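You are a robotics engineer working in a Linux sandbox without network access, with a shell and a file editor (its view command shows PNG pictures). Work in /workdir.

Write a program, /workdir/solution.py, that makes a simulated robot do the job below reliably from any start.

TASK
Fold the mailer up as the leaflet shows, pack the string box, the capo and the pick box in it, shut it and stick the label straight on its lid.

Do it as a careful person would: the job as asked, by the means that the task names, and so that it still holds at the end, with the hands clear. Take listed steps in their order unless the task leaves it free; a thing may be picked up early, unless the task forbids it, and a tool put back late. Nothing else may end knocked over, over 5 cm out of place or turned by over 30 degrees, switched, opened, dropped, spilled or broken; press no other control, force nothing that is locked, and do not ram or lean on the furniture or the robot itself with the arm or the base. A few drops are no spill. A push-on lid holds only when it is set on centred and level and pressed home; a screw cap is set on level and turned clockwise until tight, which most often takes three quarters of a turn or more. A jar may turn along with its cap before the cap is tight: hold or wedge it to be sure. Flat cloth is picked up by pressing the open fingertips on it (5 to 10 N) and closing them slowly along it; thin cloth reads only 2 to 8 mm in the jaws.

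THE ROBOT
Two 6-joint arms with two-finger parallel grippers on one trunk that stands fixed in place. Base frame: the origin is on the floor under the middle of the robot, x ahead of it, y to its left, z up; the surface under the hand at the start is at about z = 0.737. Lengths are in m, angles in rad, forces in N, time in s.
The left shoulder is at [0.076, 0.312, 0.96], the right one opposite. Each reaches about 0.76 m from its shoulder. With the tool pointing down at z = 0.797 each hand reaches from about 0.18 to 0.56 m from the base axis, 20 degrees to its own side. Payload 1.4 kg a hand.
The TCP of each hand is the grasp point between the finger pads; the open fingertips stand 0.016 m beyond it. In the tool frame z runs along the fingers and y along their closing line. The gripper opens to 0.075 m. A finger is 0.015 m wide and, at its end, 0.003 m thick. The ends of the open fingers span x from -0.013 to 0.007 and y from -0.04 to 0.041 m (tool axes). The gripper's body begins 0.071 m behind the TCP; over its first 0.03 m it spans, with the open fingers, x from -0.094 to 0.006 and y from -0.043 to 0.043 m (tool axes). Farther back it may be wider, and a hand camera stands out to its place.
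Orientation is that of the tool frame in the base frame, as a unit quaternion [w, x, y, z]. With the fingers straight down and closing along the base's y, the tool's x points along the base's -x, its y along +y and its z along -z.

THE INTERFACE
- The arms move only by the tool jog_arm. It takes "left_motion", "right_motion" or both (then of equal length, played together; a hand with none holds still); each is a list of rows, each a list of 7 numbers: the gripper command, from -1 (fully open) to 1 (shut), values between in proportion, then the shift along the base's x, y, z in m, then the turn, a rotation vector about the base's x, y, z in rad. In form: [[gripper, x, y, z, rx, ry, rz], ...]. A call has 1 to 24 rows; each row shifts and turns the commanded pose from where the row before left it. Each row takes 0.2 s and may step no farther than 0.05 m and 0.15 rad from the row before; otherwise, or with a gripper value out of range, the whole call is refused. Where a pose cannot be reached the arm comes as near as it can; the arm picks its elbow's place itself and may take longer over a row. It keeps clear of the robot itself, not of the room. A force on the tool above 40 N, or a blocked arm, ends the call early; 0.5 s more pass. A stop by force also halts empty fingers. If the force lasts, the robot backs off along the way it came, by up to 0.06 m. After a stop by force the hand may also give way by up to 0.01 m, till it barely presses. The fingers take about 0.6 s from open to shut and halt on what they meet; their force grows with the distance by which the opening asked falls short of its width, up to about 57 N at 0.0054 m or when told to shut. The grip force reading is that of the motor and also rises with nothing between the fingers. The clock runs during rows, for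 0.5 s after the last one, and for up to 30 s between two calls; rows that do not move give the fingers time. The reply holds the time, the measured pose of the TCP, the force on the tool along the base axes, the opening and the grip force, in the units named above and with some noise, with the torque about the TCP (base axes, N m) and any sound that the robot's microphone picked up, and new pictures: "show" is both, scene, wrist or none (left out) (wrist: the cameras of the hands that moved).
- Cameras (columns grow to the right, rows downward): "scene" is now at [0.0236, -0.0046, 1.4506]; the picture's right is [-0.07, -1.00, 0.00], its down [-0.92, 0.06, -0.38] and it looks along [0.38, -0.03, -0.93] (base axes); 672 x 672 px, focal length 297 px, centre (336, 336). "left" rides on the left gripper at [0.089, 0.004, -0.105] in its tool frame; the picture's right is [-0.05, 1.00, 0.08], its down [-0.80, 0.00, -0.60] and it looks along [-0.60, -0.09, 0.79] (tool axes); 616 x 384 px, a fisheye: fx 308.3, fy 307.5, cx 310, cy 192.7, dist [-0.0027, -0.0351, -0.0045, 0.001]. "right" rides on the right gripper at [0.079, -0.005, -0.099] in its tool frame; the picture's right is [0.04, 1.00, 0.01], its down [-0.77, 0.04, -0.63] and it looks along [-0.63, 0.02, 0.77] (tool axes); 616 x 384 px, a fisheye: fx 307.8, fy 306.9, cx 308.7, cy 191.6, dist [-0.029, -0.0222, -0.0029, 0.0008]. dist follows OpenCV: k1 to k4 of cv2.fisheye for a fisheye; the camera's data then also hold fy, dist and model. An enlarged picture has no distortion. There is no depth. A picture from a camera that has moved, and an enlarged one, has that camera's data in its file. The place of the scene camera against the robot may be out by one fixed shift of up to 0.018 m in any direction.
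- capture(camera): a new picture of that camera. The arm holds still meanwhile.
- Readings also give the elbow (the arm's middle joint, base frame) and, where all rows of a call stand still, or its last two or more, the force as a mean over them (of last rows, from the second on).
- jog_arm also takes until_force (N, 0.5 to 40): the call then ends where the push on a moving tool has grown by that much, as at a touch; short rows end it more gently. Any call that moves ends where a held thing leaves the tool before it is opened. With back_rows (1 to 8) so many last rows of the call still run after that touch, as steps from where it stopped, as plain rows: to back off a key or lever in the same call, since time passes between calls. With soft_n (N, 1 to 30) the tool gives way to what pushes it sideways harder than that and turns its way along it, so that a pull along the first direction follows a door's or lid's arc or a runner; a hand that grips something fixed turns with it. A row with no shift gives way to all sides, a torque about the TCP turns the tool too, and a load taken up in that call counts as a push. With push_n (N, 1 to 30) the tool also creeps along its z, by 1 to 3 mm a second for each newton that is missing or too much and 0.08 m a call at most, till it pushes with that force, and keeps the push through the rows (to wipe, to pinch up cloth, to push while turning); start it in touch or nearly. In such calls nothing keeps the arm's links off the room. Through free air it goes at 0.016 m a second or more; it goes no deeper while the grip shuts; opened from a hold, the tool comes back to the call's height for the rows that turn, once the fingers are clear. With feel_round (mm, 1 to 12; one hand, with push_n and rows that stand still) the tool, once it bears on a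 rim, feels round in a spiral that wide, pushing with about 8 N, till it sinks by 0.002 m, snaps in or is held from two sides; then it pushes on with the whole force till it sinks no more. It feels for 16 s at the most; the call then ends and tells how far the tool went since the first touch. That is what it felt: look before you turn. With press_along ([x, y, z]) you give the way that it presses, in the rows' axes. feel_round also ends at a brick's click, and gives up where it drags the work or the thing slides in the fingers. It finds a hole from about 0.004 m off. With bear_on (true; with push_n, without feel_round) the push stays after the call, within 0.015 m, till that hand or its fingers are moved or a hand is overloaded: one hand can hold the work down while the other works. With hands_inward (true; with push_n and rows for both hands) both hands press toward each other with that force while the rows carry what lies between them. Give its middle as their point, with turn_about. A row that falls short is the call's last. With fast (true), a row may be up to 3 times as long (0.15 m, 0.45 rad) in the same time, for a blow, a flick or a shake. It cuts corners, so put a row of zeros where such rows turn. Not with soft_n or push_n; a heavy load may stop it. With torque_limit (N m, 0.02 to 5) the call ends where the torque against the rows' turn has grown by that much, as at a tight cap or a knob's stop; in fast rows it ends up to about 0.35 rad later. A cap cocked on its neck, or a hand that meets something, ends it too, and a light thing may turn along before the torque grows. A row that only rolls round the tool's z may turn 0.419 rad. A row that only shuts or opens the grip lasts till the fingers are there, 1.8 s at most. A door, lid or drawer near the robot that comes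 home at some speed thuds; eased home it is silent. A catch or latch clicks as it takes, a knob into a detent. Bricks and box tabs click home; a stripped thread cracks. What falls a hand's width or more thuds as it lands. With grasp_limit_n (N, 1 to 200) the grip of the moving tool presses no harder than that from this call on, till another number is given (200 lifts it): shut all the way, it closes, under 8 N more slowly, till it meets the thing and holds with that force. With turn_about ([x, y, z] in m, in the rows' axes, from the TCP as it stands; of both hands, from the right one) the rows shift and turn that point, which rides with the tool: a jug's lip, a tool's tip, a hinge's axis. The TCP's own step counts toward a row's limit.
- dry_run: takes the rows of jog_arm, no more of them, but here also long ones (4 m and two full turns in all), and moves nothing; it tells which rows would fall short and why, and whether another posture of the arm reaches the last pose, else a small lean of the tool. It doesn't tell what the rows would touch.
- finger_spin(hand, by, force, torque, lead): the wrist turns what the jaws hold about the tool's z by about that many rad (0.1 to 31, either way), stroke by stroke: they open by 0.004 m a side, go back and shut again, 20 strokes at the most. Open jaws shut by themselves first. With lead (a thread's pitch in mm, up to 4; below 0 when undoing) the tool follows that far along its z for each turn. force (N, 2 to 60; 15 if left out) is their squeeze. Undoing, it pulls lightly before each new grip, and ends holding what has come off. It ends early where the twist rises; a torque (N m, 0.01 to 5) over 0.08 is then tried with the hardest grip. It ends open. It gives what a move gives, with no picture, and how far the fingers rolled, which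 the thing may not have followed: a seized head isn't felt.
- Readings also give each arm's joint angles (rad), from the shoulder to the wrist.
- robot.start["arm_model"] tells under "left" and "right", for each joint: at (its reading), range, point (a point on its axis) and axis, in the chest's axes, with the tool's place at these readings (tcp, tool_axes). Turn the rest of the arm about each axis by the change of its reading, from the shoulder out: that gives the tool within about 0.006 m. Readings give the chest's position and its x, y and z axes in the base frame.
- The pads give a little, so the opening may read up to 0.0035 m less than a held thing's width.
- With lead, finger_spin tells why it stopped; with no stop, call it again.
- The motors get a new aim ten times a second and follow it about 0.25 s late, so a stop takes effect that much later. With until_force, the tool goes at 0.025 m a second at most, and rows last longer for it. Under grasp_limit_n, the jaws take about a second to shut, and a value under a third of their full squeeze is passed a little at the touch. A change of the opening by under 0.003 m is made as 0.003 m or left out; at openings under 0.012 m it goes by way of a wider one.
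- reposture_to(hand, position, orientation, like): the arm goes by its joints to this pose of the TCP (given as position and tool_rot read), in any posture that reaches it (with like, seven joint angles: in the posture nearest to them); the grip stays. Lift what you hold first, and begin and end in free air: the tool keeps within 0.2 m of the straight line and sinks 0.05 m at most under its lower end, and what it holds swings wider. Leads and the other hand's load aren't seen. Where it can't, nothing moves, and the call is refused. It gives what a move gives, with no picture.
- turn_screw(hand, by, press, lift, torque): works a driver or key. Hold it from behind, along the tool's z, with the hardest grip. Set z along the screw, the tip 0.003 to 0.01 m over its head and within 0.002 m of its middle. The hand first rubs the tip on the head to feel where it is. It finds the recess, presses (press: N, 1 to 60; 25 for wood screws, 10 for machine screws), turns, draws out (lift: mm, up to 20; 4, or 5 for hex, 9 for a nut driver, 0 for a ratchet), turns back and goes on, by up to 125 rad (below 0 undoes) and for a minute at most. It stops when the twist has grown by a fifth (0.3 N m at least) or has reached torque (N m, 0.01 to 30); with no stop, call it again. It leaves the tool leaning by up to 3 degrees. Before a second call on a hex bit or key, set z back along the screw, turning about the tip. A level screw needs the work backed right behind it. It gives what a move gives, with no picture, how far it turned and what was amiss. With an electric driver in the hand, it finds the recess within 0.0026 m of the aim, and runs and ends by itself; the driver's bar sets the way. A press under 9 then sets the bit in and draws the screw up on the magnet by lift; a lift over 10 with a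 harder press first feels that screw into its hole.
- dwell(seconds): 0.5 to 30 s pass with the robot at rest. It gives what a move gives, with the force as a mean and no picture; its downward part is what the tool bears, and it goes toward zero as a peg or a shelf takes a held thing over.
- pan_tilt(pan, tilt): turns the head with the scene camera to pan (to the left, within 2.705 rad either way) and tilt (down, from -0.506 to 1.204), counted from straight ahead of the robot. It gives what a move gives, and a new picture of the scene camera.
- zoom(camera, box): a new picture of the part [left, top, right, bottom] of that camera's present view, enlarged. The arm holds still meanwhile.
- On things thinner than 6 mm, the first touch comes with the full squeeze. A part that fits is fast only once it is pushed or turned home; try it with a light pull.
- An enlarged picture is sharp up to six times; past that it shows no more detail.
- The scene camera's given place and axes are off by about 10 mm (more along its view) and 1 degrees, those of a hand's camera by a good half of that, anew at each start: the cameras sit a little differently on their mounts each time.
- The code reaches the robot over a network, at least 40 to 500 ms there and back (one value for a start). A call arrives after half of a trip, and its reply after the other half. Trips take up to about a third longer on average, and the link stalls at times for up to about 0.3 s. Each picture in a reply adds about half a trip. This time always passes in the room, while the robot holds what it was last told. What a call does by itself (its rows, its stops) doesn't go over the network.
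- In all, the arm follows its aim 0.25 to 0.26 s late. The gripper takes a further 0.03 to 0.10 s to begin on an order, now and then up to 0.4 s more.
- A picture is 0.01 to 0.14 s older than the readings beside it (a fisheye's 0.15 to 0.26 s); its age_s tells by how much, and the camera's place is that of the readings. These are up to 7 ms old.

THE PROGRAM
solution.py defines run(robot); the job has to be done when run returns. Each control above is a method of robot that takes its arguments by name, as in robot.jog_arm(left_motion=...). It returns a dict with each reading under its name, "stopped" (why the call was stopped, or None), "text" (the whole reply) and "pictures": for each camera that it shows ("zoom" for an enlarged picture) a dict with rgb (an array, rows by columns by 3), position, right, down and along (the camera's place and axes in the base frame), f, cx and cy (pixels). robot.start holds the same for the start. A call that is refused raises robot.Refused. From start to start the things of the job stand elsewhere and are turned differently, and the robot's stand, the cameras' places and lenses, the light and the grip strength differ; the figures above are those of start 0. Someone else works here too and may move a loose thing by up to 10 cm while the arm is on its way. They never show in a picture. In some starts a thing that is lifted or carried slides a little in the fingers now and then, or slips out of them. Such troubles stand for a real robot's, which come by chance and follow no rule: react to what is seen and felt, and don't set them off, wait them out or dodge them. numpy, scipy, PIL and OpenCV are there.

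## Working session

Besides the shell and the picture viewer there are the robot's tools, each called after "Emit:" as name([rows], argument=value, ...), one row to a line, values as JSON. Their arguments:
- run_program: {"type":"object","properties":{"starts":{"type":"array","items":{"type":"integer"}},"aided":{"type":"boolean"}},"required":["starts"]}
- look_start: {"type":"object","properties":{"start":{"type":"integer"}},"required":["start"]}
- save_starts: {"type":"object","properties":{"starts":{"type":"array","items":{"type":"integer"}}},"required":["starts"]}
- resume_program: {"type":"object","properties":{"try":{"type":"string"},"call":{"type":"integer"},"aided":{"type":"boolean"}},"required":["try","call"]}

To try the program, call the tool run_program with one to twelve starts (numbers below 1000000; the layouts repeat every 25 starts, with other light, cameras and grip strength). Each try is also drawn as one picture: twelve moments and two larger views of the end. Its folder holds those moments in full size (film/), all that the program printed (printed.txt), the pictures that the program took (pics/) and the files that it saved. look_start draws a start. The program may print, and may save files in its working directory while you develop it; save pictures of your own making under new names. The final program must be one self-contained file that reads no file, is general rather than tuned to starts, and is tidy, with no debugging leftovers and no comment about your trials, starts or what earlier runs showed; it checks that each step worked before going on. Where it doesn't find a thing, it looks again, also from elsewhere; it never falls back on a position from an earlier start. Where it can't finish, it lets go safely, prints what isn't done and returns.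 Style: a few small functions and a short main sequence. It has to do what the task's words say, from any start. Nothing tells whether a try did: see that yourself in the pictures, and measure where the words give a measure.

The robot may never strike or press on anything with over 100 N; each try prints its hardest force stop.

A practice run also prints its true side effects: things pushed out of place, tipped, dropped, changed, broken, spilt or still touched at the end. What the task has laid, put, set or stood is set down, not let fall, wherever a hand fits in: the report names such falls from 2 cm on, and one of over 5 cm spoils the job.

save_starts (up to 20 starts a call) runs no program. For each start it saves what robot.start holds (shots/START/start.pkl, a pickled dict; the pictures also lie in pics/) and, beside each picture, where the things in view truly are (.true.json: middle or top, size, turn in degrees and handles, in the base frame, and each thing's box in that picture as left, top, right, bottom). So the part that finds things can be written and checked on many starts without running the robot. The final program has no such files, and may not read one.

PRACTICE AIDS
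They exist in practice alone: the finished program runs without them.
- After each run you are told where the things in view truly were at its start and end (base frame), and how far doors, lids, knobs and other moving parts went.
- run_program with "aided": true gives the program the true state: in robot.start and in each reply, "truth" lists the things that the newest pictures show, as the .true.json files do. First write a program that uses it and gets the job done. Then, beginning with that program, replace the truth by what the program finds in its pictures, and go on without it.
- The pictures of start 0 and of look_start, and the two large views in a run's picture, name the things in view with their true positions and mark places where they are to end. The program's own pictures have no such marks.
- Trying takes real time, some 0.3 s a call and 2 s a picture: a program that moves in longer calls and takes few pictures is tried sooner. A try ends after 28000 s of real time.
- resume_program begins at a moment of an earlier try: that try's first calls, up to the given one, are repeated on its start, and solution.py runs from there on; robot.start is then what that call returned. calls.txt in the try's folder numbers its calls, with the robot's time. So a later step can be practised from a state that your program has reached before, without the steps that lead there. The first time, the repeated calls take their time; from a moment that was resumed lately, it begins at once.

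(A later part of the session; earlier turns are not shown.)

```bash
cd /workdir; cat src/h_walls.py src/i_sides.py src/m_main.py
```

```text
# ---------------------------------------------------------------- front and back walls

FORE = {"front": -1, "back": 1}
FINGER_EDGES = np.concatenate([np.linspace(b[k], b[k + 4], 12) for b in hand_blocks(0)[:2] for k in range(12)])


def prise_way(hinge, radius, angle, lean, camera, grip):
    """One finger's pad presses on a flat panel's cut edge and takes it up by friction."""
    R = hinge.tool(84, lean, camera)
    finger = R[:, 1] * np.sign(R[:, 1] @ hinge.flat) * 0.025 - UP * 0.006 * abs(np.sin(rad(lean)))

    def pose(r, a, height, inward=0.0, lift=0.0):
        return Pose(hinge.at(radius + r, a) + UP * (height - CARD / 2) / 1000 - finger, R, 0.05,
                    lift * hinge.along(a + 90) - inward * hinge.along(a))
    return [pose(7, 0, 22), pose(4, 0, 4), pose(4, 0, -4), pose(4, 0, -2, 0, -3.5), pose(-1, 0, -2, grip, -3.5), pose(-1, 0, 7, grip, 1)] + [
        pose(-1, angle * s, 0, grip, 1) for s in (0.3, 0.5, 0.75, 1)]


def prise(rig, hand, way):
    """Take a flat panel up by its edge; a finger that slips over the edge shoots inward and tries again."""
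    inward = unit(way[4].force * LEVEL)
    for _ in range(4):
        rig.move({hand: way[:2]}, step=0.012)
        rig.settle(hand, within=0.0012)
        rig.push(hand, way[2:4], step=0.004)
        rig.push(hand, way[4:5], step=0.004, wait=2)
        before = (rig.pose(hand)[0] - way[5].p) @ inward
        rig.push(hand, way[5:6], step=0.004)
        if (rig.pose(hand)[0] - way[5].p) @ inward < min(0.009, before + 0.004):
            rig.push(hand, way[6:], step=0.01, wait=7)
            rig.trim[hand] *= 0
            return
        rig.push(hand, [way[0].moved(inward * 0.02)], step=0.012)
    raise Trouble("a flap does not come up from the table")


def pinch(rig, hand, way, step=0.012):
    rig.move({hand: way}, step=step, wait=4, grasp_limit_n=200)
    if rig.gap(hand) < 0.001:
        raise Trouble("the fingers close on nothing")


def sweeping(hinge, radius, angle, R, depth, out, force=0.0):
    """The pose in which shut fingers push a panel round its crease, reaching behind it by depth past the edge that faces out."""
    hull = FINGER_EDGES @ R.T * 1000
    behind = hull[hull @ out < depth] @ hinge.along(angle + 90)
    return Pose(hinge.at(radius, angle, -behind.max()), R, 0.0, force * hinge.along(angle + 90))


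def tip_options(rig, wall):
    """Ways to prise a left ear up, take it by its faces, tip its wall up with it and press it flat again."""
    name, f = wall[0] + "earL", FORE[wall]
    hinge, edge, ear = crease(rig, wall, 0), crease(rig, name, 82 * f), crease(rig, name, 87 * f)
    for slant, lean, camera, lift in product((-8, 0, 8), (-24, -12, 0, 12, 24), (1, -1), (44, 54)):
        R, up = ear.tool(56, lean, camera), prise_way(edge, 57.2, 56, slant, camera, 3.5)
        under = [ear.pushing(r, 0, R, 0.07).moved(UP * h) for r, h in ((70, 0.03), (63, 0.004), (45, 0.004))]
        grip = Pose(ear.at(25, 56), R)
        top = hinge.turned(grip, lift)
        down = [Pose(rig.at(-u, f * v, w), up[0].R) for u, v, w in ((128, 58, 70), (132, 64, 30), (138, 69, 4))]
        lying = rig.world.angle(name) < 12
        yield (slant / 5) ** 2 + abs(lean) / 20 + (54 - lift) / 5, Way(
            prise=up * lying, off=[up[-1].eased(rig.way(-1, 0, 1) * 0.015)] * lying + under[:1], pinch=under[1:] + [grip],
            lift=[hinge.turned(grip, lift / 2), top], leave=[top.back(0.045, gap=0.04), down[0]], flatten=down[1:] + [down[2].moved(force=-2 * UP)])


def tip_wall(rig, wall):
    world, ear = rig.world, wall[0] + "earL"
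    spots = [(abs(u - 10) / 30 + (50 - v) / 20, u, FORE[wall] * v) for u in (-10, 20, 50, 80) for v in (30, 48)]
    way = set_to(rig, FOR_WALLS, LEFT, (tip_options(rig, wall), world.card([ear, wall, "outerL"])),
                 (pin_options(rig, spots, 12), world.card(**{wall: 54})))
    if way.prise:
        prise(rig, LEFT, way.prise)
    rig.push(LEFT, way.off, step=0.015)
    pinch(rig, LEFT, way.pinch, 0.01)
    rig.move({LEFT: way.lift}, step=0.008, turn=0.08, wait=14)
    rig.move({LEFT: [way.lift[-1].moved(gap=0.04)]}, wait=1)
    rig.move({LEFT: way.leave}, step=0.025)
    rig.move({LEFT: way.flatten}, step=0.012, wait=5)
    rig.move({LEFT: way.flatten[::-1]}, step=0.015)
    world.expect(0, **{wall: 18, ear: 9})


def front_options(rig):
    """Ways to push the front wall up and over with one open finger."""
    angles = np.linspace(rig.world.angle("front"), 158, 11)
    for u, lean, camera, first in product((26, 45), (-30, -15, 0, 15, 30), (1, -1), (62, 72)):
        wall = crease(rig, "front", -u)
        push = [wall.pushing(55, a, wall.tool(np.interp(a, (20, 110), (first, 90)), lean, camera), 0.035, 12, 4.5 * (a > angles[0])) for a in angles]
        near = [push[0].moved(rig.way(0, -1) * 0.012 + UP * h) for h in (0.045, 0)]
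        yield (lean / 25) ** 2 + (first - 62 + u - 26) / 10, Way(near=near, push=push)


def fold_front(rig):
    world = rig.world
    spots = [(abs(u - 10) / 30 + abs(v - 10) / 20, u, v) for u in (-10, 15, 40) for v in (10, 25)]
    way = set_to(rig, FOR_WALLS, LEFT, (front_options(rig), world.card(["front", "fearL", "fearR"])),
                 (pin_options(rig, spots, 22), world.card(front=145)))
    rig.move({LEFT: way.near}, step=0.015)
    rig.track(LEFT, way.push)
    rig.call("dwell", seconds=4)
    rig.trim[LEFT] *= 0
    upright = min(way.push, key=lambda pose: abs(rig.local(pose.p)[1] + 48))
    back = [pose.eased() for pose in way.push[::-1] if rig.local(pose.p)[1] >= rig.local(upright.p)[1]]
    rig.push(LEFT, back + [upright.eased(UP * 0.04)], step=0.015)
    world.expect(0, front=85)


def lid_raise_options(rig):
    """Ways to take the lid, and the back wall with it, up by a finger behind its wing."""
    start, table = rig.world.angle("back"), rig.at(0, 0, 3)[2]
    for near, far, tilt, first in product((-0.6, -0.35, -0.1), (-0.1, 0.1), (60, 70), (54, 64)):
        push = []
        for angle in (start - 3, *np.linspace(start + 10, 106, 6)):
            toward, lean, u, radius, force = (np.interp(angle, (start, 45, 70, 100), values) for values in (
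                (near, near / 2, far, far), (first, 80, 75, tilt), (113, 110, 103, 96), (130, 130, 125, 120), (0, 2, 2, 2)))
            pose = sweeping(crease(rig, "back", -u), radius, angle, tilted(rig, (-1, toward), lean, (0, -1)), 133 - u, rig.way(-1, 0), force)
            push.append(pose.moved(UP * max(0, table - pose.p[2])))
        yield (64 - first) / 5 - 2 * near - 4 * far, Way(
            near=[push[0].moved(rig.way(-1, 0, 0.8) * 0.06), push[0].moved(rig.way(-1, 0, 0.2) * 0.03), push[0]], push=push[1:],
            leave=[push[-2].eased(), push[-4].eased(), push[-4].eased(rig.way(-1, 0) * 0.055)])


def raise_lid(rig):
    world = rig.world
    spots = [(abs(u - 10) / 30 + abs(v - 10) / 20, u, v) for u in (0, 20, 40) for v in (10, -15)]
    way = set_to(rig, FOR_WALLS, LEFT, (lid_raise_options(rig), world.card(["back", "lid", "tuck", "wingL", "bearL"])),
                 (pin_options(rig, spots, 14), world.card(back=106)))
    rig.move({LEFT: way.near}, step=0.015)
    rig.move({LEFT: way.push}, step=0.015, wait=18)
    rig.move({LEFT: way.leave}, step=0.025)
    world.expect(0, back=55)


def lid_over_options(rig):
    """Ways to lay the standing lid over the floor, by a finger that slides from behind its tuck flap toward the wall."""
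    start, out = rig.world.angle("back"), rig.way(-1, 0)
    for toward, first, camera in product((-0.25, -0.05, 0.15), (55, 68, 80), (0, 1, 3)):
        push = [sweeping(crease(rig, "back", -u), radius, angle, tilted(rig, (-1, toward), tilt, (-roll * camera, -1)), 27, out, force)
                for angle, radius, u, tilt, roll, force in (
                    (start - 5, 190, 56, first, 0, 0), ((start + 80) / 2, 190, 56, first, 0, 1), (88, 190, 56, first, 0, 1),
                    (100, 190, 56, first, 0, 1), (113, 188, 56, first, 0, 1.2), (128, 175, 55, 50, 0.1, 1.3),
                    (139, 135, 45, 35, 0.3, 1.7), (149, 95, 35, 25, 0.7, 2.4), (158, 68, 30, 20, 1, 3.5))]
        yield 1.6 - camera / 3 - 4 * toward, Way(near=[push[0].moved(out * 0.05), push[0]], push=push[1:],
                                                 leave=[pose.eased() for pose in push[-2:0:-1]] + [push[1].eased(out * 0.05)])


def lay_lid_over(rig):
    world = rig.world
    spots = [(abs(u - 186) / 15 + abs(v) / 20, u, v) for u in (175, 186, 200) for v in (0, -25)]
    way = set_to(rig, FOR_WALLS, LEFT, (lid_over_options(rig), world.card(["back", "lid", "tuck", "wingL", "wingR", "bearL", "bearR"])),
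                 (pin_options(rig, spots, 24), world.card(back=145)))
    rig.move({LEFT: way.near}, step=0.015)
    rig.move({LEFT: way.push}, step=0.02, wait=20)
    rig.move({LEFT: way.leave}, step=0.025)
    world.expect(0, back=85)


def raise_wall(rig, wall):
    """Card springs back, so a wall is folded nearly flat over the floor to stay upright."""
    def step(_):
        if rig.world.angle(wall) < 10:
            tip_wall(rig, wall)
        elif wall == "front":
            fold_front(rig)
        elif rig.world.angle(wall) < 40:
            raise_lid(rig)
        else:
            lay_lid_over(rig)

    def stands(tries):
        look(rig, {wall: np.arange(0, 106, 1.5)}, {wall[0] + "earL": range(0, 50, 4)})
        return rig.world.angle(wall) > 81 - 1.5 * tries
    persist(rig, f"raising the {wall} wall", step, stands, 8)
# ---------------------------------------------------------------- ears and side walls

def ear_options(rig, hand, wall, peak):
    """Ways to push an ear of a standing wall round with the shut fingers."""
    s, f, name = SIDE[hand], FORE[wall], wall[0] + "ear" + END[hand]
    ear, upward = crease(rig, name, 86 * f), crease(rig, wall, 0).along(rig.world.angle(wall))
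    for first, last, roll in product(((25, 0), (45, 0), (45, 0.4)), ((20, 0), (30, -1), (30, -4), (42, -1.5)), range(-120, 121, 30)):
        a, b = (Pose(UP, leaning(rig.way(s, toward * (f > 0)), tilt, roll)) for tilt, toward in (first, last))
        push = [sweeping(ear, 43, angle, a.toward(b, np.interp(angle, (30, 130), (0, 1))).R, 21, upward)
                for angle in np.linspace(rig.world.angle(name) - 16, peak, 10)]
        yield (first[0] / 40) ** 2 + (last[0] / 40) ** 2, Way(push=[push[0].back(0.04)] + push, leave=[push[-3].back(0.045)])


def hold_for_side(rig, hand, force):
    """The plan by which the other hand holds the mailer while this one works at its side."""
    other = OTHER[hand]
    if rig.world.angle("outer" + END[other]) > 80:
        return wall_grip_options(rig, other, 22), rig.world.card([name + END[other] for name in ("outer", "top", "inner", "fear", "bear")])
    return pin_options(rig, [((u - 40) / 30, SIDE[other] * u, 0) for u in (40, 60, 125)], force), rig.world.card()


def fold_ear(rig, hand, wall):
    world, ear = rig.world, wall[0] + "ear" + END[hand]

    def step(tries):
        way = set_to(rig, FOR_SIDES, hand, (ear_options(rig, hand, wall, 170 + 4 * tries), world.card([ear])), hold_for_side(rig, hand, 16))
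        rig.move({hand: way.push}, step=0.015, wait=10 + 10 * tries)
        rig.move({hand: way.leave}, step=0.02)
        world.expect(0, **{ear: 90})

    def is_in(tries):
        look(rig, {ear: range(0, 121, 3)})
        return world.angle(ear) > 82 - 3 * tries
    persist(rig, f"folding the {hand} {wall} ear in", step, is_in)


def side_lift_options(rig, hand):
    """Ways to prise a side flap up, bend its inner wall over, take that by the faces and lift the outer wall with it."""
    s, outer = SIDE[hand], crease(rig, "outer" + END[hand], -8)
    lying = rig.world.angle("top" + END[hand]) < 20
    for slant, lean, camera in product((-8, 0, 8), (0, 12, 24, 32), (s, -s)):
        def held(angle, direction, radius=25, gap=0.0, force=0.0):
            return Pose(outer.next(55, angle).at(radius, direction), outer.tool(direction, s * lean, camera), gap, force * outer.along(angle + 90))

        def behind(direction, radius=59.6, overlap=16, angle=0, gap=0.0, force=0.0):
            return outer.next(55, angle).pushing(radius, direction, outer.tool(72, s * lean, camera), gap, overlap, force)
        up = prise_way(outer, 114.6, 20, slant, camera, 8)[:6] + [
            prise_way(outer.next(55, 7), 59.6, a, np.interp(a, (20, 80), (slant, s * lean)), camera, grip)[-1]
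            for a, grip in ((10, 7), (30, 5.5), (48, 4.5), (65, 4), (80, 3.5), (93, 2.5))]
        yield (slant / 5) ** 2 + lean / 20, Way(
            prise=up * lying, under=[behind(75, 82, 0, gap=0.05), behind(55, 82, 0), behind(30, 82, 0), behind(8, 69, 0)],
            bend=[behind(a, angle=lift, force=1.8) for a, lift in ((45, 7), (75, 7), (100, 6), (120, 4), (140, 1), (155, 0), (168, 0))],
            over=[behind(a) for a in (150, 120, 90, 60)] + [held(0, 80, 80), held(0, 88, 75, 0.06), held(0, 88, gap=0.06)], pinch=[held(0, 88)],
            lift=[held(20, 94, force=4.5), held(42, 98, force=4.5), held(62, 102, force=4)],
            leave=[held(34, 100), held(30, 100, gap=0.04), held(30, 92, 75, OPEN)])


def lift_side(rig, hand):
    world, flap = rig.world, [name + END[hand] for name in ("outer", "top", "inner")]
    way = set_to(rig, FOR_SIDES, hand, (side_lift_options(rig, hand), world.card(flap)), hold_for_side(rig, hand, 18))
    if way.prise:
        prise(rig, hand, way.prise)
    rig.push(hand, way.under, step=0.02)
    rig.push(hand, way.bend, step=0.012, wait=18)
    rig.push(hand, way.over, step=0.02)
    pinch(rig, hand, way.pinch)
    rig.push(hand, way.lift, step=0.01, wait=16)
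    rig.push(hand, way.leave, step=0.012)
    world.expect(0, **dict(zip(flap, (28, 66, 0))))


def side_roll_options(rig, hand):
    """Ways to stand a side wall up with one finger, tip its inner wall over with the other and squeeze it home."""
    s, start = SIDE[hand], rig.world.angle("outer" + END[hand])
    for place, lean, camera in product((-6, -16), (12, 20, 28), (s, -s)):
        outer = crease(rig, "outer" + END[hand], place)

        def fork(angle, tool, gap=OPEN, overlap=12, force=3.5, length=56):
            return outer.pushing(length, angle, outer.tool(tool, s * lean, camera), max(gap, 0.0094), overlap, force).moved(gap=gap)
        yield (lean / 25) ** 2 - (place + 6) / 20, Way(
            near=[fork(start, 85, OPEN, -30, 0, 75), fork(start - 6, 65, OPEN, -15, 0, 66), fork(start - 10, 55, OPEN, 8, 0)],
            stand=[fork(35, 52), fork(55, 46), fork(72, 40), fork(85, 36)],
            roll=[fork(*pose, 2.5) for pose in ((84, 36, 0.04, 12), (84, 55, 0.04, 13), (84, 72, 0.04, 16), (85, 84, 0.044, 22),
                                                (86, 90, 0.044, 32), (87, 90, 0.04, 42))],
            home=[fork(88, 90, 0, 42, 1), fork(90, 93, 0, 50, 0)],
            leave=[fork(90, 90, 0.03, overlap, 0).moved(outer.flat * 0.008) for overlap in (48, -25)])


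def press_home(rig, hand, squeeze, deep):
    """Work the inner wall in over the ears, then stroke it down till its tabs click into the floor."""
    for _ in range(8):
        rig.move({hand: [squeeze]}, step=0.008, wait=4, grasp_limit_n=200)
        gap = rig.gap(hand)
        if gap < 0.012:
            rig.move({hand: [squeeze, deep.moved(force=-18 * UP)]}, step=0.012, wait=4, grasp_limit_n=22)
            rig.move({hand: [deep]}, step=0.015)
            if rig.heard("click"):
                return
        rig.move({hand: [squeeze.moved(gap=min(gap + 0.016, OPEN))]}, step=0.008, wait=1, grasp_limit_n=200)


def roll_side(rig, hand):
    world, flap = rig.world, [name + END[hand] for name in ("outer", "top", "inner", "fear", "bear")]
    way = set_to(rig, FOR_SIDES, hand, (side_roll_options(rig, hand), world.card(flap)), hold_for_side(rig, hand, 18))
    rig.heard("click")
    rig.move({hand: way.near}, step=0.02)
    rig.track(hand, way.stand)
    rig.trim[hand] *= 0
    rig.move({hand: way.roll}, step=0.008, wait=2)
    press_home(rig, hand, *way.home)
    rig.push(hand, way.leave[:1], wait=3, grasp_limit_n=200)
    rig.move({hand: way.leave}, step=0.02)
    world.expect(0, **dict(zip(flap, (90, 84, 96))))


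def fold_side(rig, hand):
    world = rig.world
    outer, top, inner = (name + END[hand] for name in ("outer", "top", "inner"))

    def step(_):
        (roll_side if world.angle(outer) > 15 and world.angle(top) + world.angle(inner) > 45 else lift_side)(rig, hand)

    def stands(_):
        look(rig, {outer: range(0, 96, 4), top: range(-int(world.angle(inner)), 181 - int(world.angle(inner)), 6)})
        return world.angle(outer) > 80 and world.angle(top) + world.angle(inner) > 165
    persist(rig, f"folding the {hand} side wall", step, stands, 7)
# ---------------------------------------------------------------- the job

def square_up(rig):
    """Turn the blank, if need be, so that its lid points away from the robot."""
    def is_square(_):
        look(rig)
        return np.cos(rig.world.place()[2] - FOR_WALLS[2]) > np.cos(rad(30))
    if not is_square(0):
        persist(rig, "turning the blank", lambda _: shift_mailer(rig, PLACES[place_dislikes(rig, FOR_WALLS).argmin()]), is_square)


def steps():
    yield "finding the things", get_bearings
    yield "turning the blank", square_up
    for wall in FORE:
        yield f"raising the {wall} wall", partial(raise_wall, wall=wall)
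    for hand, wall in product(HANDS, FORE):
        yield f"folding the {hand} {wall} ear in", partial(fold_ear, hand=hand, wall=wall)
    for hand in HANDS:
        yield f"folding the {hand} side wall", partial(fold_side, hand=hand)
    for name in SLOT:
        yield f"packing the {name}", partial(pack, name=name)
    yield "folding the lid's flaps", fold_lid_flaps
    yield "shutting the lid", shut_lid
    yield "sticking the label on", label_lid


def run(robot):
    rig, to_do = Rig(robot), list(steps())
    try:
        while to_do:
            to_do[0][1](rig)
            del to_do[0]
    except (Trouble, robot.Refused) as trouble:
        print(f"Stopped: {trouble}. Not done: {', '.join(what for what, _ in to_do)}.")
```

```bash
cd /workdir; cat src/j_pack.py src/k_lid.py src/l_label.py
```

```text
# ---------------------------------------------------------------- packing

SLOT = {"string box": 52, "pick box": -54, "capo": -2}      # where each thing goes, along u (mm)


def pack_options(rig, thing, u):
    """Ways to take a thing by its sides and set it down in the mailer, its length from front to back."""
    middle, axes, half = thing
    across = np.arctan2(*(rig.way(0, 1) @ axes)[1::-1]) % np.pi
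    for quarter, lean, side, v, turn in product(range(4), (-30, -15, 0, 15, 25, 35), (0, -7, 7, -14, 14), (4, -10), (across, across - np.pi)):
        width, base = 2 * half[1 - quarter % 2], axes @ rot(UP * quarter * np.pi / 2)
        if width > 0.063 or v - half[0] * 1000 < -45:
            continue
        level = base @ rot([0, -rad(lean), 0]) @ DOWN
        pick = Pose(middle + UP * (0.007 - half[2]), rot(base[:, 0] * rad(side)) @ level, min(width + 0.026, OPEN))
        place = Pose(rig.at(u, v, CARD + 7 + abs(u) / 25), rot(rig.way(0, -1) * u / 440) @ rot(UP * turn) @ level)
        yield (lean / 25) ** 2 + (side / 5) ** 2 + (4 - v) / 10 + 3 * (quarter % 2), Way(
            near=[pick.back(0.06), pick.back(0.018)], take=[pick, pick.moved(gap=0.0)],
            carry=[pick.moved(UP * 0.025, gap=0.0)] + [
                Pose(pick.p + (place.p - pick.p) * k + UP * 0.072, rot(UP * turn * k ** 2) @ level) for k in (0.1, 0.5, 0.78, 1)],
            lower=[place.moved(UP * 0.026), place], leave=[place.moved(UP * h, gap=width + 0.007) for h in (0, 0.07)])


def put_in(rig, name):
    world, thing = rig.world, rig.obstacles.pop(name)
    options, planned = list(pack_options(rig, thing, SLOT[name])), world.place()
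    hand = min(HANDS, key=lambda h: rig.rate(h, options, world.card())[0].min())
    try:
        way = rig.best({hand: (options, world.card())})[hand]
    finally:
        rig.obstacles[name] = thing
    rig.travel({hand: way[0]})
    seen = find_item(name, rig.view(hand), thing.middle * LEVEL + rig.at(0, 0) * UP, 0.08)
    make_sure(rig, seen and np.linalg.norm(seen.middle - thing.middle) < 0.012 and abs(seen.axes[:, 0] @ thing.axes[:, 1]) < 0.15, thing.middle)
    near = way.carried(np.eye(3), ((seen or thing).middle - thing.middle) * LEVEL)
    rig.move({hand: near.near})
    rig.settle(hand)
    rig.move({hand: near.take[:1]}, step=0.012)
    rig.move({hand: near.take[1:]}, wait=6, grasp_limit_n=10)
    for stretch in (near.carry[:1], way.carry[1:], way.lower[:1]):
        rig.move({hand: stretch}, step=0.025, turn=0.12)
        if rig.gap(hand) < 0.015:
            raise Trouble("it is not in the fingers")
        if stretch[-1] is way.carry[-1]:
            rig.exits[hand] = way.carry[:0:-1] + near[4::-1]
            check_mailer(rig)
            del rig.exits[hand]
    way = way.carried(*motion(planned, world.place()))
    rig.settle(hand)
    rig.move({hand: way.lower}, step=0.01)
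    rig.move({hand: way.leave}, step=0.015)
    rig.obstacles[name] = thing._replace(middle=way.lower[-1].p)


def pack(rig, name):
    def is_in(_):
        thing = rig.obstacles[name] = locate(rig, name, rig.obstacles[name].middle)
        look(rig)
        return abs(rig.local(thing.middle)[0] - SLOT[name]) < 15 and abs(rig.local(thing.middle)[1]) < 45
    is_in(0)
    persist(rig, f"packing the {name}", lambda _: put_in(rig, name), is_in, 5)
    del rig.obstacles[name]
# ---------------------------------------------------------------- the lid

LID = ["lid", "tuck", "wingL", "wingR"]


def backstop(rig, hand):
    """The plan by which a hand stands its shut fingers on the table right behind the back wall."""
    s, options = SIDE[hand], []
    for u, tilt, away, far in product((38, 48), (44, 52), (0.02, 0.15), ((0.08, 0.035, 0), (0.045, 0.025, 0.05), (0, 0.02, 0.07))):
        hold = pressing(rig.at(s * u, 74, 1), tilted(rig, (s, away), tilt, (0, -1)), 10)
        near = [hold[0].moved(rig.world.box()[0] @ (A(far) * [s, 1, 1])), hold[0].moved(rig.way(s, 0.4) * 0.01)]
        options.append(((u - 38) / 10 + 5 * away + 30 * far[2], Way(near=near, hold=hold[1:])))
    return options, rig.world.card(["back"])


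def wing_options(rig, hand, peak):
    """Ways to take a wing of the standing lid by its faces from above and bend it in."""
    name, s = "wing" + END[hand], SIDE[hand]
    wing, start = crease(rig, name, 198), rig.world.angle(name)
    for lean in (50, 58, 65):
        def held(angle, gap=0.0):
            return Pose(wing.at(29, angle), wing.tool(angle, -s * lean, s), gap)
        yield (lean - 50) / 4, Way(pinch=[held(start, 0.04).back(0.05), held(start, 0.04), held(start)],
                                   bend=[held(angle) for angle in np.linspace(start, peak, 8)[1:]],
                                   leave=[held(90), held(90, 0.03), held(90, 0.03).back(0.06)])


def tuck_options(rig, hand, wanted):
    """Ways to take the tuck flap by its faces and bend it forward."""
    s, a, b = SIDE[hand], rig.world.angle("lid"), rig.world.angle("tuck")
    for u, lean, camera, peak in product((0, s * 25), (0, 15, 30, 42), (1, -1), wanted - A([0, 9, 18])):
        lid = crease(rig, "lid", u)

        def held(angle, bend, radius=27, gap=0.0):
            return Pose(lid.next(119.5, angle).at(radius, angle + bend), lid.tool(angle + bend, s * lean, camera), gap)
        yield (lean / 30) ** 2 + (wanted - peak) / 4 + abs(u) / 50, Way(
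            pinch=[held(a, b, 75, 0.05), held(a, b, gap=0.05), held(a, b)],
            bend=[held(*angles) for angles in np.linspace((a, b), (-6, peak), 6)[1:]],
            leave=[held(0, 0.58 * peak, radius, gap) for radius, gap in ((27, 0), (27, 0.04), (75, 0.04))])


def fold_flap(rig, hand, name, options, peak, least):
    """Bend a wing or the tuck flap until it stays at the least angle."""
    world = rig.world

    def step(tries):
        way = set_to(rig, FOR_LID, hand, (options(rig, hand, peak + 6 * tries), world.card(LID)), backstop(rig, OTHER[hand]))
        pinch(rig, hand, way.pinch, 0.02)
        rig.move({hand: way.bend}, step=0.015, wait=22)
        rig.move({hand: way.leave}, step=0.02)
        world.expect(0, **{name: least + 5})

    def is_bent(tries):
        look(rig, {"lid": range(-10, 21, 2), name: range(0, 111, 4)})
        return world.angle(name) > least - 3 * tries
    persist(rig, f"folding the lid's {'tuck flap' if name == 'tuck' else hand + ' wing'}", step, is_bent)


def nearer_hand(rig):
    return LEFT if rig.at(0, 0)[1] > -0.02 else RIGHT


def fold_lid_flaps(rig):
    for hand in (RIGHT, LEFT):
        fold_flap(rig, hand, "wing" + END[hand], wing_options, 154, 79)
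    fold_flap(rig, nearer_hand(rig), "tuck", tuck_options, 105, 40)


def shut_options(rig, hand):
    """Ways to lead the lid down with one finger on the tuck flap, steering that in behind the front wall, and the other on the lid."""
    s, a, b = SIDE[hand], rig.world.angle("lid"), rig.world.angle("tuck")
    lid, play = crease(rig, "lid", -s * 45), rig.way(0, 1) * 0.006
    for lean, camera in product((0, 12, 24, 34), (1, -1)):
        lead = [Pose(lid.next(119.5, angle).at(38, angle + bend, -CARD / 2) + play * (back > 0) - gap / 2 * lid.along(tool + 90),
                     lid.tool(tool, s * lean, camera), gap, back * rig.way(0, 1) - down * UP)
                for angle, bend, tool, gap, back, down in (
                    (a, b, 10, 0.05, 0, 0), (a + 12, b + 8, 10, 0.05, 0, 1), (30, 78, 10, 0.05, 0, 2.5), (41, 100, 16, 0.046, 2, 2.5),
                    (49, 116, 22, 0.039, 2.3, 2.3), (57, 119, 26, 0.039, 2, 2), (66, 118, 30, 0.039, 1.5, 2), (75, 116, 32, 0.039, 1.5, 2))]
        home = [lid.pushing(119.5, angle, lid.tool(tool, s * lean, camera), gap, reach).moved(play, force=-down * UP)
                for angle, tool, gap, reach, down in ((75, 12, 0.044, 40, 1.5), (77, -8, 0.06, 42, 1.5), (91, -8, 0.06, 42, 4))]
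        yield (lean / 20) ** 2, Way(near=[lead[0].moved(-far * lid.along(a + b + 110)) for far in (0.03, 0.007)],
                                    lower=lead[:5], insert=lead[5:], home=home, leave=[home[-1].eased(UP * 0.07)])


def lead_lid_down(rig):
    world, hand = rig.world, nearer_hand(rig)
    way = set_to(rig, FOR_LID, hand, (shut_options(rig, hand), world.card(LID)), backstop(rig, OTHER[hand]))
    rig.move({hand: way.near})
    rig.settle(hand)
    rig.track(hand, way.lower, 0.016)
    ready = rig.goal[hand]
    rig.move({hand: [ready.moved(gap=0.018)]}, wait=18)
    rig.move({hand: [ready]}, wait=2)
    rig.track(hand, way.insert, 0.012)
    rig.trim[hand] *= 0.5
    rig.track(hand, way.home, 0.012)
    rig.call("dwell", seconds=3)
    rig.trim[hand] *= 0
    rig.push(hand, way.leave, step=0.02)
    world.expect(0, back=90, lid=90, tuck=90, wingL=90, wingR=90)


def is_shut(rig):
    """Look at the lid from the side, where a gaping one shows best."""
    world, hand = rig.world, nearer_hand(rig)
    s = SIDE[hand]
    options = [(abs(tilt - 15) / 10 + abs(camera), [Pose(rig.at(s * 60, 0, 150), tilted(rig, (s, 0), tilt, (s, camera)), OPEN)])
               for tilt in (0, 15, 30) for camera in (0, -0.5, 0.5, -1)]
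    rig.travel({hand: rig.best({hand: (options, world.card(lid=0))})[hand][0]})
    view = rig.view(hand)
    world.expect(30, lid=90, tuck=90)
    world.search_box(view, 0.024, 7.5)
    world.search_folds(view, {"lid": range(0, 95, 3), "tuck": range(40, 121, 10)})
    world.see(view)
    rig.park()
    look(rig)
    return world.angle("back") + world.angle("lid") > 174


def shut_lid(rig):
    persist(rig, "shutting the lid", lambda _: lead_lid_down(rig), lambda _: is_shut(rig), 2)
# ---------------------------------------------------------------- the label

LABEL_U, LID_TOP = 17, 57       # where the leaflet has the label, and the shut lid's height (mm)


def peel_options(label):
    """Ways to take the label by the edge that stands up from the feeder."""
    edge = Hinge(label.middle - 0.025 * label.axes[:, 0], label.axes[:, 1], -label.axes[:, 0])
    for angle, lean in product((35, 42, 49, 56, 62), (0, -8, 8)):
        grip = Pose(edge.at(5, 35), edge.tool(angle, lean, -1))
        ready = grip.moved(gap=0.062 * np.sin(rad(angle)))
        yield (angle - 35) / 4 + abs(lean) / 2, Way(near=[ready.back(0.04), ready.back(0.003)], take=[grip.moved(gap=0.02), grip],
                                                   peel=[grip.moved(UP * 0.1)])


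def lay_options(rig, grip, label):
    """Ways to lay the held label on the lid, far end first, and to draw the fingers off its near end."""
    square = rig.world.box()[0] @ rot(UP * np.pi / 2) @ label.axes.T @ grip.R
    for tilt in (50, 42, 34):
        R = rot(rig.way(1, 0) * (rad(tilt) - np.arctan2(square[:, 2] @ rig.way(0, 1), -square[2, 2]))) @ square
        lay = [Pose(rig.at(LABEL_U, 45 - r * np.cos(a), LID_TOP + r * np.sin(a)), R) for a, r in np.linspace((rad(45), 68), (rad(4), 66), 6)]
        free = lay[-1].moved(R[:, 1] * np.sign(R[2, 1]) * 0.006, gap=0.012)
        yield (50 - tilt) / 4, Way(near=[Pose(rig.at(LABEL_U, -20, 170), R), Pose(rig.at(LABEL_U, -28, 130), R)], lay=lay, open=[free],
                                   leave=[free.moved(rig.way(0, -1) * 0.044), free.moved(rig.way(0, -1) * 0.044 + UP * 0.03)])


def stick_label(rig):
    world, things = rig.world, rig.obstacles
    label, feeder = things.pop("label"), things.pop("feeder")
    try:
        way = rig.best({RIGHT: (list(peel_options(label)), world.card())})[RIGHT]
    finally:
        things.update(label=label, feeder=feeder)
    ways = make_room(rig, {RIGHT: (list(lay_options(rig, way.take[-1], label)), world.card(LID + ["front"])),
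                           LEFT: (pin_options(rig, [(0, LABEL_U, 25)], 6, LID_TOP), world.card())}, FOR_LID)
    rig.travel({RIGHT: way[0]})
    rig.move({RIGHT: way.near}, step=0.012)
    rig.settle(RIGHT)
    rig.move({RIGHT: way.take}, wait=4, grasp_limit_n=200)
    rig.move({RIGHT: way.peel}, step=0.006)
    if rig.gap(RIGHT) < 0.0001:
        raise Trouble("it is not in the fingers")
    del things["label"]
    way = ways[RIGHT]
    rig.travel({RIGHT: way[0]})
    rig.move({RIGHT: way.near + way.lay[:1]}, step=0.012)
    rig.settle(RIGHT)
    rig.move({RIGHT: way.lay}, step=0.005)
    rig.travel({LEFT: ways[LEFT][0]})
    take_hold(rig, {LEFT: ways[LEFT]})
    rig.move({RIGHT: way.open}, wait=3)
    rig.move({RIGHT: way.leave}, step=0.005)
    let_go(rig)


def rub_label(rig):
    """Stroke the label down from its middle toward both ends."""
    hand = nearer_hand(rig)
    options = [((tilt / 25) ** 2, Way(strokes=[pose for u, v in product((0, -19, 19), (-38, 38)) for pose in (
        *pressing(rig.at(LABEL_U + u, -v / 8, LID_TOP), R, 4), *pressing(rig.at(LABEL_U + u, v, LID_TOP), R, 4)[::-1])])) for tilt, R in LEANS[::3]]
    way = rig.best({hand: (options, rig.world.card())})[hand]
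    rig.travel({hand: way[0]})
    rig.move({hand: way}, step=0.012)
    rig.park()


def label_lid(rig):
    note_label(rig, locate(rig, "label", rig.obstacles["label"].middle))
    stick_label(rig)
    rub_label(rig)
```

```bash
cd /workdir; cat dev/dbg.py dev/off.py dev/mock.py mk.py mo allmock ed.py m.py; ls runs | tail -20
```

```text
# ---- development helpers
import pickle,base64,zlib,time,builtins,traceback,io
np.set_printoptions(suppress=True,precision=1,linewidth=170)
RIG=[None]
def MOCK(rig=None): return type((rig or RIG[0]).robot).__name__=='Mock'
def print(*a,**k):
    r=RIG[0]; a=(getattr(r,'n',0),)+a
    if r is None or MOCK(r): builtins.print(*a,**k)
    else:
        with open('trace.txt','a') as f: builtins.print(*a,file=f,**k)
def wrap(owner,name):
    def deco(f):
        old=getattr(owner,name) if owner else globals()[name]
        def new(*a,**k): return f(old,*a,**k)
        if owner: setattr(owner,name,new)
        else: globals()[name]=new
    return deco
TRUTH={}
@wrap(Rig,'call')
def _(old,self,control,**k):
    RIG[0]=self; self.now.pop('truth',None); r=old(self,control,**k); self.n=getattr(self,'n',0)+1
    if 1:
        t=r.get('truth') or []; TRUTH.update({x['name']:x for x in (t['things'] if isinstance(t,dict) else t)})
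    if control in('jog_arm','dwell'):
        extra=[l for l in r['text'].split('\n') if l and not l.startswith(('t:','left_','right_','chest','head','truth','left joints','right joints','pictures','stops so far'))]
        if r['stopped'] or extra: print('  !',(r['stopped'] or '')[:90],[e[:100] for e in extra if 'stopped' not in e[:12].lower()])
    return r
class PK(pickle.Pickler):
    def persistent_id(s,o):
        if isinstance(o,(Pose,Block)): return (type(o).__name__,tuple(o))
        if isinstance(o,(Arm,World)): return (type(o).__name__,{k:v for k,v in vars(o).items() if k!='prior'})
        if isinstance(o,View): return ('View',dict(vars(o),rgb=o.rgb.shape,cues={},hands=None,marks=None))
class UP_(pickle.Unpickler):
    def persistent_load(s,i):
        c=globals()[i[0]]
        if isinstance(i[1],tuple): return c(*i[1])
        o=c.__new__(c); vars(o).update(i[1])
        if c is View: o.rgb=np.zeros(o.rgb,np.uint8)
        return o
def mark(rig,name=None):
    if MOCK(rig) and name is None: return
    d={k:v for k,v in vars(rig).items() if k!='robot'}; d['now']={k:v for k,v in rig.now.items() if k not in('pictures','truth')}; d['TRUTH']=TRUTH
    with open(f'mark_{name or rig.n}.pkl','wb') as f: PK(f).dump(d)
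def restore(robot):
    d=UP_(io.BytesIO(zlib.decompress(base64.b64decode(STATE)))).load(); TRUTH.update(d.pop('TRUTH'))
    if type(robot).__name__=="Mock": robot.resume(d)
    rig=RIG[0]=Rig.__new__(Rig); rig.robot=robot; vars(rig).update(d); rig.now.update(robot.start); rig.world.arms=rig.arms; return rig
SHORT={'front wall':'front','back wall':'back','lid':'lid','tuck flap':'tuck'}
for s_,k_ in(('right','R'),('left','L')):
    for a_,b_ in(('front ear','fear'),('back ear','bear'),('outer wall','outer'),('wall top','top'),('inner wall','inner'),('lid wing','wing')): SHORT[s_+' '+a_]=b_+k_
def angles(): return {SHORT[n[7:]]:t['now'] for n,t in TRUTH.items() if n.startswith('mailer') and 'now' in t}
LAST={}
def box_error(rig):
    m=TRUTH.get('mailer')
    if not m: return ''
    e=rig.world.place()-[*m['centre'][:2],rad(m['yaw'])]; e=A([e[0]*1000,e[1]*1000,(np.degrees(e[2])+180)%360-180])
    return 'err %s'%e.round().astype(int)+(' TILT %s'%m['tilt'] if m['tilt']>1 else '')
def tell(rig,tag='',est=True):
    a=angles(); ch={k:v for k,v in sorted(a.items()) if abs(v-LAST.get(k,0))>1.5 or est and abs(v-rig.world.angle(k))>6}; LAST.update(ch); p=rig.world.place()
    print(' ',tag,'(%.3f %.3f %.0f)'%(p[0],p[1],np.degrees(p[2])),box_error(rig),' '.join(f'{k}={v:.0f}'+(f'~{rig.world.angle(k):.0f}' if est and abs(v-rig.world.angle(k))>2 else '') for k,v in ch.items()))
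def overlay(rig,view,name):
    im=view.rgb.copy(); uv,good=view.marks
    for q,g in zip(uv,good): cv2.circle(im,(int(round(q[0])),int(round(q[1]))),1,(0,255,0) if g else (255,0,0),-1)
    cv2.imwrite(f'ov_{rig.n:03d}_{name}.jpg',im[...,::-1])
def peek(rig,u=0,v=20,w=30,half=.2,tag='peek'):
    if not MOCK(rig): rig.close_view(rig.at(u,v,w),half); tell(rig,tag,False)
def show(rig,h,tag=''):
    R=rig.world.box()[0]
    print(tag,h[0],'at',rig.local(rig.pose(h)[0]).round().astype(int),'e',((rig.goal[h].p-rig.pose(h)[0])@R*1000).round().astype(int),'F',(A(rig.now[h+'_wrist_force'])@R).round().astype(int),'trim',(rig.trim[h]@R*1000).round().astype(int),'gap %.1f'%(rig.gap(h)*1000))
def describe(rig,P):
    R=rig.world.box()[0].T@P.R; b=-R[:,2]
    return f"{rig.local(P.p).round().astype(int)} t{np.degrees(np.arccos(min(b[2],1))):.0f}@{np.degrees(np.arctan2(b[1],b[0])):.0f} c@{np.degrees(np.arctan2(R[1,0],R[0,0])):.0f}"
def why(rig,h,options,card=None,n=2):
    card=rig.world.card() if card is None else card
    cost,balls=rig.rate(h,options,card,False); arm=rig.arms[h]
    sl=[arm.slack(arm.inverse(A([p.p for p in o[1]]),A([p.R for p in o[1]]))).min() for o in options]
    for i in np.lexsort((-A(sl),cost))[:n]:
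        way=options[i][1]; q=arm.inverse(A([p.p for p in way]),A([p.R for p in way])); S=np.minimum(q-arm.range[:,0],arm.range[:,1]-q); c=balls[i,:,0]
        def at(M): k=np.unravel_index(M.argmin(),M.shape); return '%.0f@%d/%d'%(M.min()*1000,*k)
        s='table '+at((c[...,2]-RADII-rig.at(0,0)[2])+(np.arange(len(RADII))<2))
        for name,b in rig.obstacles.items():
            D=b.distance(c)-RADII
            if D.min()<.02: s+=f' {name} '+at(D)
        print('   why',h[0],i,'cost %.1f d%.1f'%(cost[i],options[i][0]),'slack',at(S),s,'card',at(cKDTree(card).query(c)[0]-RADII+(np.arange(len(RADII))<2)),'|',describe(rig,way[len(way)//2]))
COST=[0]
@wrap(Rig,'weigh')
def _(old,self,plans,tips=False,least=np.inf):
    r=old(self,plans,tips,least)
    if least==np.inf: COST[:]=r[0],plans
    return r
def explain(rig,plans,ways):
    for h,(o,c) in plans.items(): why(rig,h,[x for x in o if x[1] is ways[h]] if ways else o,c)
@wrap(Rig,'best')
def _(old,self,plans,tips=False):
    try: w=old(self,plans,tips)
    except Trouble: print('  no plan','travel' if tips else ''); explain(self,plans,None); raise
    if not tips or COST[0]>25: print('  best %.0f'%COST[0],'travel' if tips else ' | '.join(h[0]+describe(self,w[h][0]) for h in w))
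    if COST[0]>25: explain(self,plans,w)
    return w
@wrap(None,'make_room')
def _(old,rig,plans,wish):
    t=time.process_time()
    try: w=old(rig,plans,wish)
    except Trouble: print('  no room'); explain(rig,plans,None); raise
    R,tt=motion(rig.world.place(),rig.world.place())
    c=rig.weigh({h:([(0,w[h])],[-UP]) for h in w})[0]
    print('  plan %.0f %.0fs'%(c,time.process_time()-t),' | '.join(h[0]+describe(rig,w[h][0]) for h in plans))
    if c>15: explain(rig,{h:([(0,w[h])],None) for h in w},None)
    return w
@wrap(None,'move_mailer')
def _(old,rig,goal):
    print('  MOVE to (%.3f %.3f %.0f)'%(*goal[:2],np.degrees(goal[2])),'crowd',crowding(rig,np.linspace(rig.world.place(),goal,5))); old(rig,goal)
@wrap(World,'see')
def _(old,self,view,*a,**k):
    rig=RIG[0]
    if rig is not None and MOCK(rig) and not hasattr(rig,'offline'): return True
    p=self.place(); r=old(self,view,*a,**k); d=self.place()-p
    if rig is None or MOCK(rig): return r
    overlay(rig,view,view.name[0])
    if not r or view.share<.7 or np.linalg.norm(d[:2])>.0025 or abs(d[2])>.02: print('   see',view.name,'%.2f'%view.share,'n',len(view.marks[0]),(d*[1000,1000,57.3]).round(1),box_error(rig))
    return r
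@wrap(None,'look')
def _(old,rig,*a):
    if MOCK(rig) and not hasattr(rig,'offline'): return
    try: old(rig,*a)
    finally: tell(rig,'look')
@wrap(None,'persist')
def _(old,rig,what,step,*a):
    def st(n):
        mark(rig); print('-',what,n,'t=%.0f'%rig.now['t']); step(n)
    return old(rig,what,st,*a)
@wrap(None,'locate')
def _(old,rig,name,near):
    if MOCK(rig) and not hasattr(rig,'offline'): rig.park(); return rig.obstacles[name]
    b=old(rig,name,near); t=TRUTH.get(name)
    if t:
        e=(b.middle-t['centre'])*1000; dy=(np.degrees(np.arctan2(b.axes[1,0],b.axes[0,0]))-t['yaw']-90*(name=='label')+90)%180-90
        if np.linalg.norm(e)>4 or abs(dy)>2.5 or t['tilt']>2: print('  locate',name,'err',e,'%.1f'%dy,'tilt',t['tilt'])
    return b
_pose,_gap,_heard=Rig.pose,Rig.gap,Rig.heard
Rig.pose=lambda s,h: (s.goal[h].p.copy(),s.goal[h].R) if MOCK(s) else _pose(s,h)
Rig.gap=lambda s,h: max(s.goal[h].gap,.04 if s.stage.startswith('pack') else .0022) if MOCK(s) else _gap(s,h)
Rig.heard=lambda s,n: 1 if MOCK(s) else _heard(s,n)
def true_block(t,turn=0): return Block(A(t['centre']),rot(UP*rad((t['yaw']+turn+90)%180-90)),A(t['size'])[[1,0,2] if turn else [0,1,2]]/2)
def mock_bearings(rig):
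    global find_item
    T={t['name']:t for t in rig.robot.start['truth']}; m=T['mailer']; w=rig.world; rig.turn_head(0,1.15)
    w.x[w.BOX]=[*m['centre'][:2],m['centre'][2]-.0014,0,0,rad(m['yaw'])]; w.reset(slice(None),w.x,0); middle=rig.at(0,0)
    for n in ITEMS: rig.obstacles[n]=true_block(T[n])
    note_label(rig,true_block(T['label'],90))
    rig.obstacles['tray']=true_block(T['spares tray']) if 'spares tray' in T else Block(rig.obstacles['capo'].middle*LEVEL+middle*UP,frame(UP,x=rig.obstacles['pick box'].middle-rig.obstacles['string box'].middle),A([.143,.085,.005]))
    view=rig.head; yaws=np.arcsin(rig.obstacles['label'].axes[1,0])+rad(np.arange(-6,7,1.5))
    rig.table=find_border(view,-brownness(view.rgb),.8,middle-[.17,0,0],(.11,.01),yaws)
    rig.obstacles["leaflet"]=find_border(view,whiteness(view.rgb),.36,rig.table.middle,(.04,.08),yaws)
    find_item=lambda name,*a: rig.obstacles[name]; World.search_box=World.search_folds=lambda *a: None
    rig.park()
def drive(robot,last=None,first=None):
    rig=RIG[0]=restore(robot) if STATE else Rig(robot); todo=list(steps()); names=[n for n,_ in todo]
    todo=todo[names.index(first or getattr(rig,'stage',names[0])):]; t0=time.time(); ok='ok'
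    try:
        for name,step in todo:
            rig.stage=name; rig.n=getattr(rig,'n',0); mark(rig)
            (mock_bearings if MOCK(rig) and step is get_bearings else step)(rig)
            if step is get_bearings: tell(rig,'bearings'); print('  table',(rig.table.middle-rig.table.axes[:,0]*.5)*1000,'leaflet',(rig.obstacles['leaflet'].middle-rig.obstacles['leaflet'].axes[:,0]*.5)*1000)
            if MOCK(rig): mark(rig,name.replace(' ','_'))
            if last and last in name: break
    except Exception as e:
        ok='FAILED '+name+': '+repr(e); print('ERROR',ok,[(f.name,f.lineno) for f in traceback.extract_tb(e.__traceback__) if f.name not in('new','_','st')][1:])
    if not MOCK(rig): mark(rig)
    print('END',ok,'t=%.0f real %.0f cpu %.0f'%(rig.now['t'],time.time()-t0,time.process_time()))
    return rig
"""offline: load src + dbg, restore a mark, load a picture as a View"""
import sys,glob,json,pickle,zlib,base64,os
sys.path.insert(0,'/workdir'); sys.path.insert(0,'/workdir/dev')
from PIL import Image
from m import rundir
from mock import Mock
exec(compile(''.join(open(f).read()+'\n' for f in sorted(glob.glob('/workdir/src/*.py')))+open('/workdir/dev/dbg.py').read(),'all','exec'))
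def load(run,name):
    global STATE
    d=rundir(run) if run!='mock' else '/tmp/mock'
    STATE=base64.b64encode(zlib.compress(open(f'{d}/mark_{name}.pkl','rb').read())); r=restore(Mock(int(d.split('start')[-1])%25 if run!='mock' else 13)); r.offline=1; return r
def picture(rig,run,pic):
    f=glob.glob(f'{rundir(run)}/pics/{pic}*.png')[0]; d=json.load(open(f[:-3]+'json')); d['rgb']=A(Image.open(f).convert('RGB'))
    n=f[:-4].split('_')[-1]; return View(d,'scene' if n=='zoom' else n,rig.now,rig.arms)
def mockrig(n):
    rig=RIG[0]=Rig(Mock(n)); rig.stage=''; mock_bearings(rig); return rig
"""kinematic stand-in for the robot: catches crashes and out-of-reach rows"""
import sys,pickle,json,runpy,os,numpy as np
sys.path.insert(0,'/workdir/dev')
from base import *
class Refused(Exception): pass
class Mock:
    Refused=Refused
    def __init__(s,n):
        s.start=pickle.load(open(f'/workdir/shots/{n}/start.pkl','rb'))
        T={}
        for c in['scene','left','right']:
            for t in json.load(open(f'/workdir/shots/{n}/pics/000_{c}.true.json'))['things']: T[t['name']]=t
        s.start['truth']=list(T.values()); s.r=dict(s.start); s.k={h:Kin(s.start,h) for h in('left','right')}; s.n=0; s.t=0
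        s.c={h:(A(s.r[h+'_position']),quat(s.r[h+'_tool_rot'])) for h in s.k}
    def resume(s,d):
        s.r.update(d['now']); s.start=dict(s.r); s.c={h:(p-R@A([-.002,0,.016]),R) for h,(p,R) in d['sent'].items()}
    def reply(s,text=''):
        s.n+=1; r=dict(s.r); r['text']=text; r['stopped']=None; r['t']=s.t; r['pictures']=dict(s.start['pictures'],zoom=s.start['pictures']['scene']); return r
    def jog_arm(s,left_motion=None,right_motion=None,**k):
        text=[]
        for h,rows in(('left',left_motion),('right',right_motion)):
            if rows is None: continue
            assert 1<=len(rows)<=24
            p,R=s.c[h]; q=A(s.r[h+'_joint angles'])[J]; bad=None
            for i,row in enumerate(rows):
                row=A(row); assert abs(row[0])<=1 and np.linalg.norm(row[1:4])<=.05 and np.linalg.norm(row[4:])<=.15,row
                p=p+row[1:4]; R=rotv(row[4:])@R; q,e=s.k[h].ik(p,R,q,.004)
                if e>1e-3:
                    bad=bad or f'{h} hand out of reach row {i} q {np.round(q,2)} e {e:.3f}'; p,R=s.k[h].fk(q)[:2]
            if bad: text.append(bad)
            s.c[h]=(p,R); qq=np.zeros(7); qq[J]=q; s.r[h+'_joint angles']=list(qq); s.r[h+'_position']=list(p); x=Rot.from_matrix(R).as_quat(); s.r[h+'_tool_rot']=[x[3],*x[:3]]
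            s.r[h+'_finger_gap']=.075*(1-rows[-1][0])/2
        s.t+=.2*len(left_motion or right_motion)+.5
        return s.reply('\n'.join(text))
    def __getattr__(s,n): return lambda **k:s.reply()
if __name__=='__main__':
    os.makedirs('/tmp/mock',exist_ok=True); os.chdir('/tmp/mock')
    import traceback; sys.excepthook=lambda t,v,b:print("ERROR",repr(v),[(f.name,f.lineno) for f in traceback.extract_tb(b)][1:])
    m=Mock(int(sys.argv[1])); runpy.run_path(os.environ.get('SOL','/workdir/solution.py'))['run'](m); print('mock calls',m.n,'t',m.t)
#!/usr/bin/env python3
# mk.py EXP [RUN MARK]: build solution.py from src + dev/dbg.py + dev/EXP.py (+ embedded state)
import sys,glob,os,zlib,base64
from m import rundir
s=''.join(open(f).read().rstrip()+'\n\n\n' for f in sorted(glob.glob('src/*.py')))
if sys.argv[1]=='final': s=s.rstrip()+'\n'
else:
    s+=open('dev/dbg.py').read()+'\n'
    if len(sys.argv)>2:
        d=rundir(sys.argv[2]) if sys.argv[2]!='mock' else '/tmp/mock'; b=open(f'{d}/mark_{sys.argv[3]}.pkl','rb').read()
        s+='STATE=%r\n'%base64.b64encode(zlib.compress(b)); print('resume',os.path.basename(d),'call',sys.argv[3])
    else: s+='STATE=None\n'
    s+=open(f'dev/{sys.argv[1]}.py').read()
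open('solution.py','w').write(s); compile(s,'s','exec')
#!/bin/sh
./mk.py "$@" && python3 dev/mock.py ${S:-13}
#!/bin/sh
mkdir -p /tmp/ml; cp solution.py /tmp/ml/sol.py
seq ${1:-0} ${2:-24} | OMP_NUM_THREADS=1 OPENBLAS_NUM_THREADS=1 xargs -P2 -I{} sh -c 'SOL=/tmp/ml/sol.py python3 dev/mock.py {} > /tmp/ml/{}.txt 2>&1'
import glob
def sub(f,a,b):
    f=glob.glob(f'/workdir/src/{f}*')[0] if '/' not in f else '/workdir/'+f
    s=open(f).read(); assert s.count(a)==1,(f,a[:60],s.count(a)); open(f,'w').write(s.replace(a,b))
import sys,glob,os,re
from PIL import Image,ImageDraw
# usage: m.py RUN(or 'last') width cols pattern...   (pattern: glob on pic names, or index range a-b)
def rundir(x):
    if x=='last': return sorted(glob.glob('runs/*'),key=os.path.getmtime)[-1]
    return sorted(glob.glob('runs/'+x+'*'))[-1] if not os.path.isdir('runs/'+x) else 'runs/'+x
if __name__=='__main__':
    d=rundir(sys.argv[1]); w=int(sys.argv[2]); cols=int(sys.argv[3]); fs=[]
    for p in sys.argv[4:]:
        if '/' in p: fs+=sorted(glob.glob(d+'/'+p))
        elif re.match(r'^\d+-\d+(:\w+)?$',p):
            r,*k=p.split(':'); a,b=map(int,r.split('-')); fs+=[f for f in sorted(glob.glob(d+'/pics/*'+(k[0] if k else '')+'.png')) if a<=int(os.path.basename(f).split('_')[0])<=b]
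        else: fs+=sorted(glob.glob(d+'/pics/'+p+'*.png'))
    ims=[Image.open(f).convert('RGB') for f in fs]
    ims=[i.resize((w,int(i.height*w/i.width)),Image.LANCZOS) for i in ims]
    rows=[ims[i:i+cols] for i in range(0,len(ims),cols)]
    H=sum(max(i.height for i in r) for r in rows); M=Image.new('RGB',(w*min(cols,len(ims)),H)); y=0;k=0
    for r in rows:
        for j,i in enumerate(r):
            ImageDraw.Draw(i).text((3,3),os.path.basename(fs[k])[:-4],fill=(255,255,0)); M.paste(i,(j*w,y));k+=1
        y+=max(i.height for i in r)
    M.save('/tmp/a.png'); print(d,len(fs),M.size)
092_start13
093_start13
094_start13
095_start13
096_start1
096_start11
096_start16
096_start17
096_start19
096_start21
096_start22
096_start24
096_start4
096_start5
098_start0
098_start12
098_start16
098_start3
098_start5
098_start9
```

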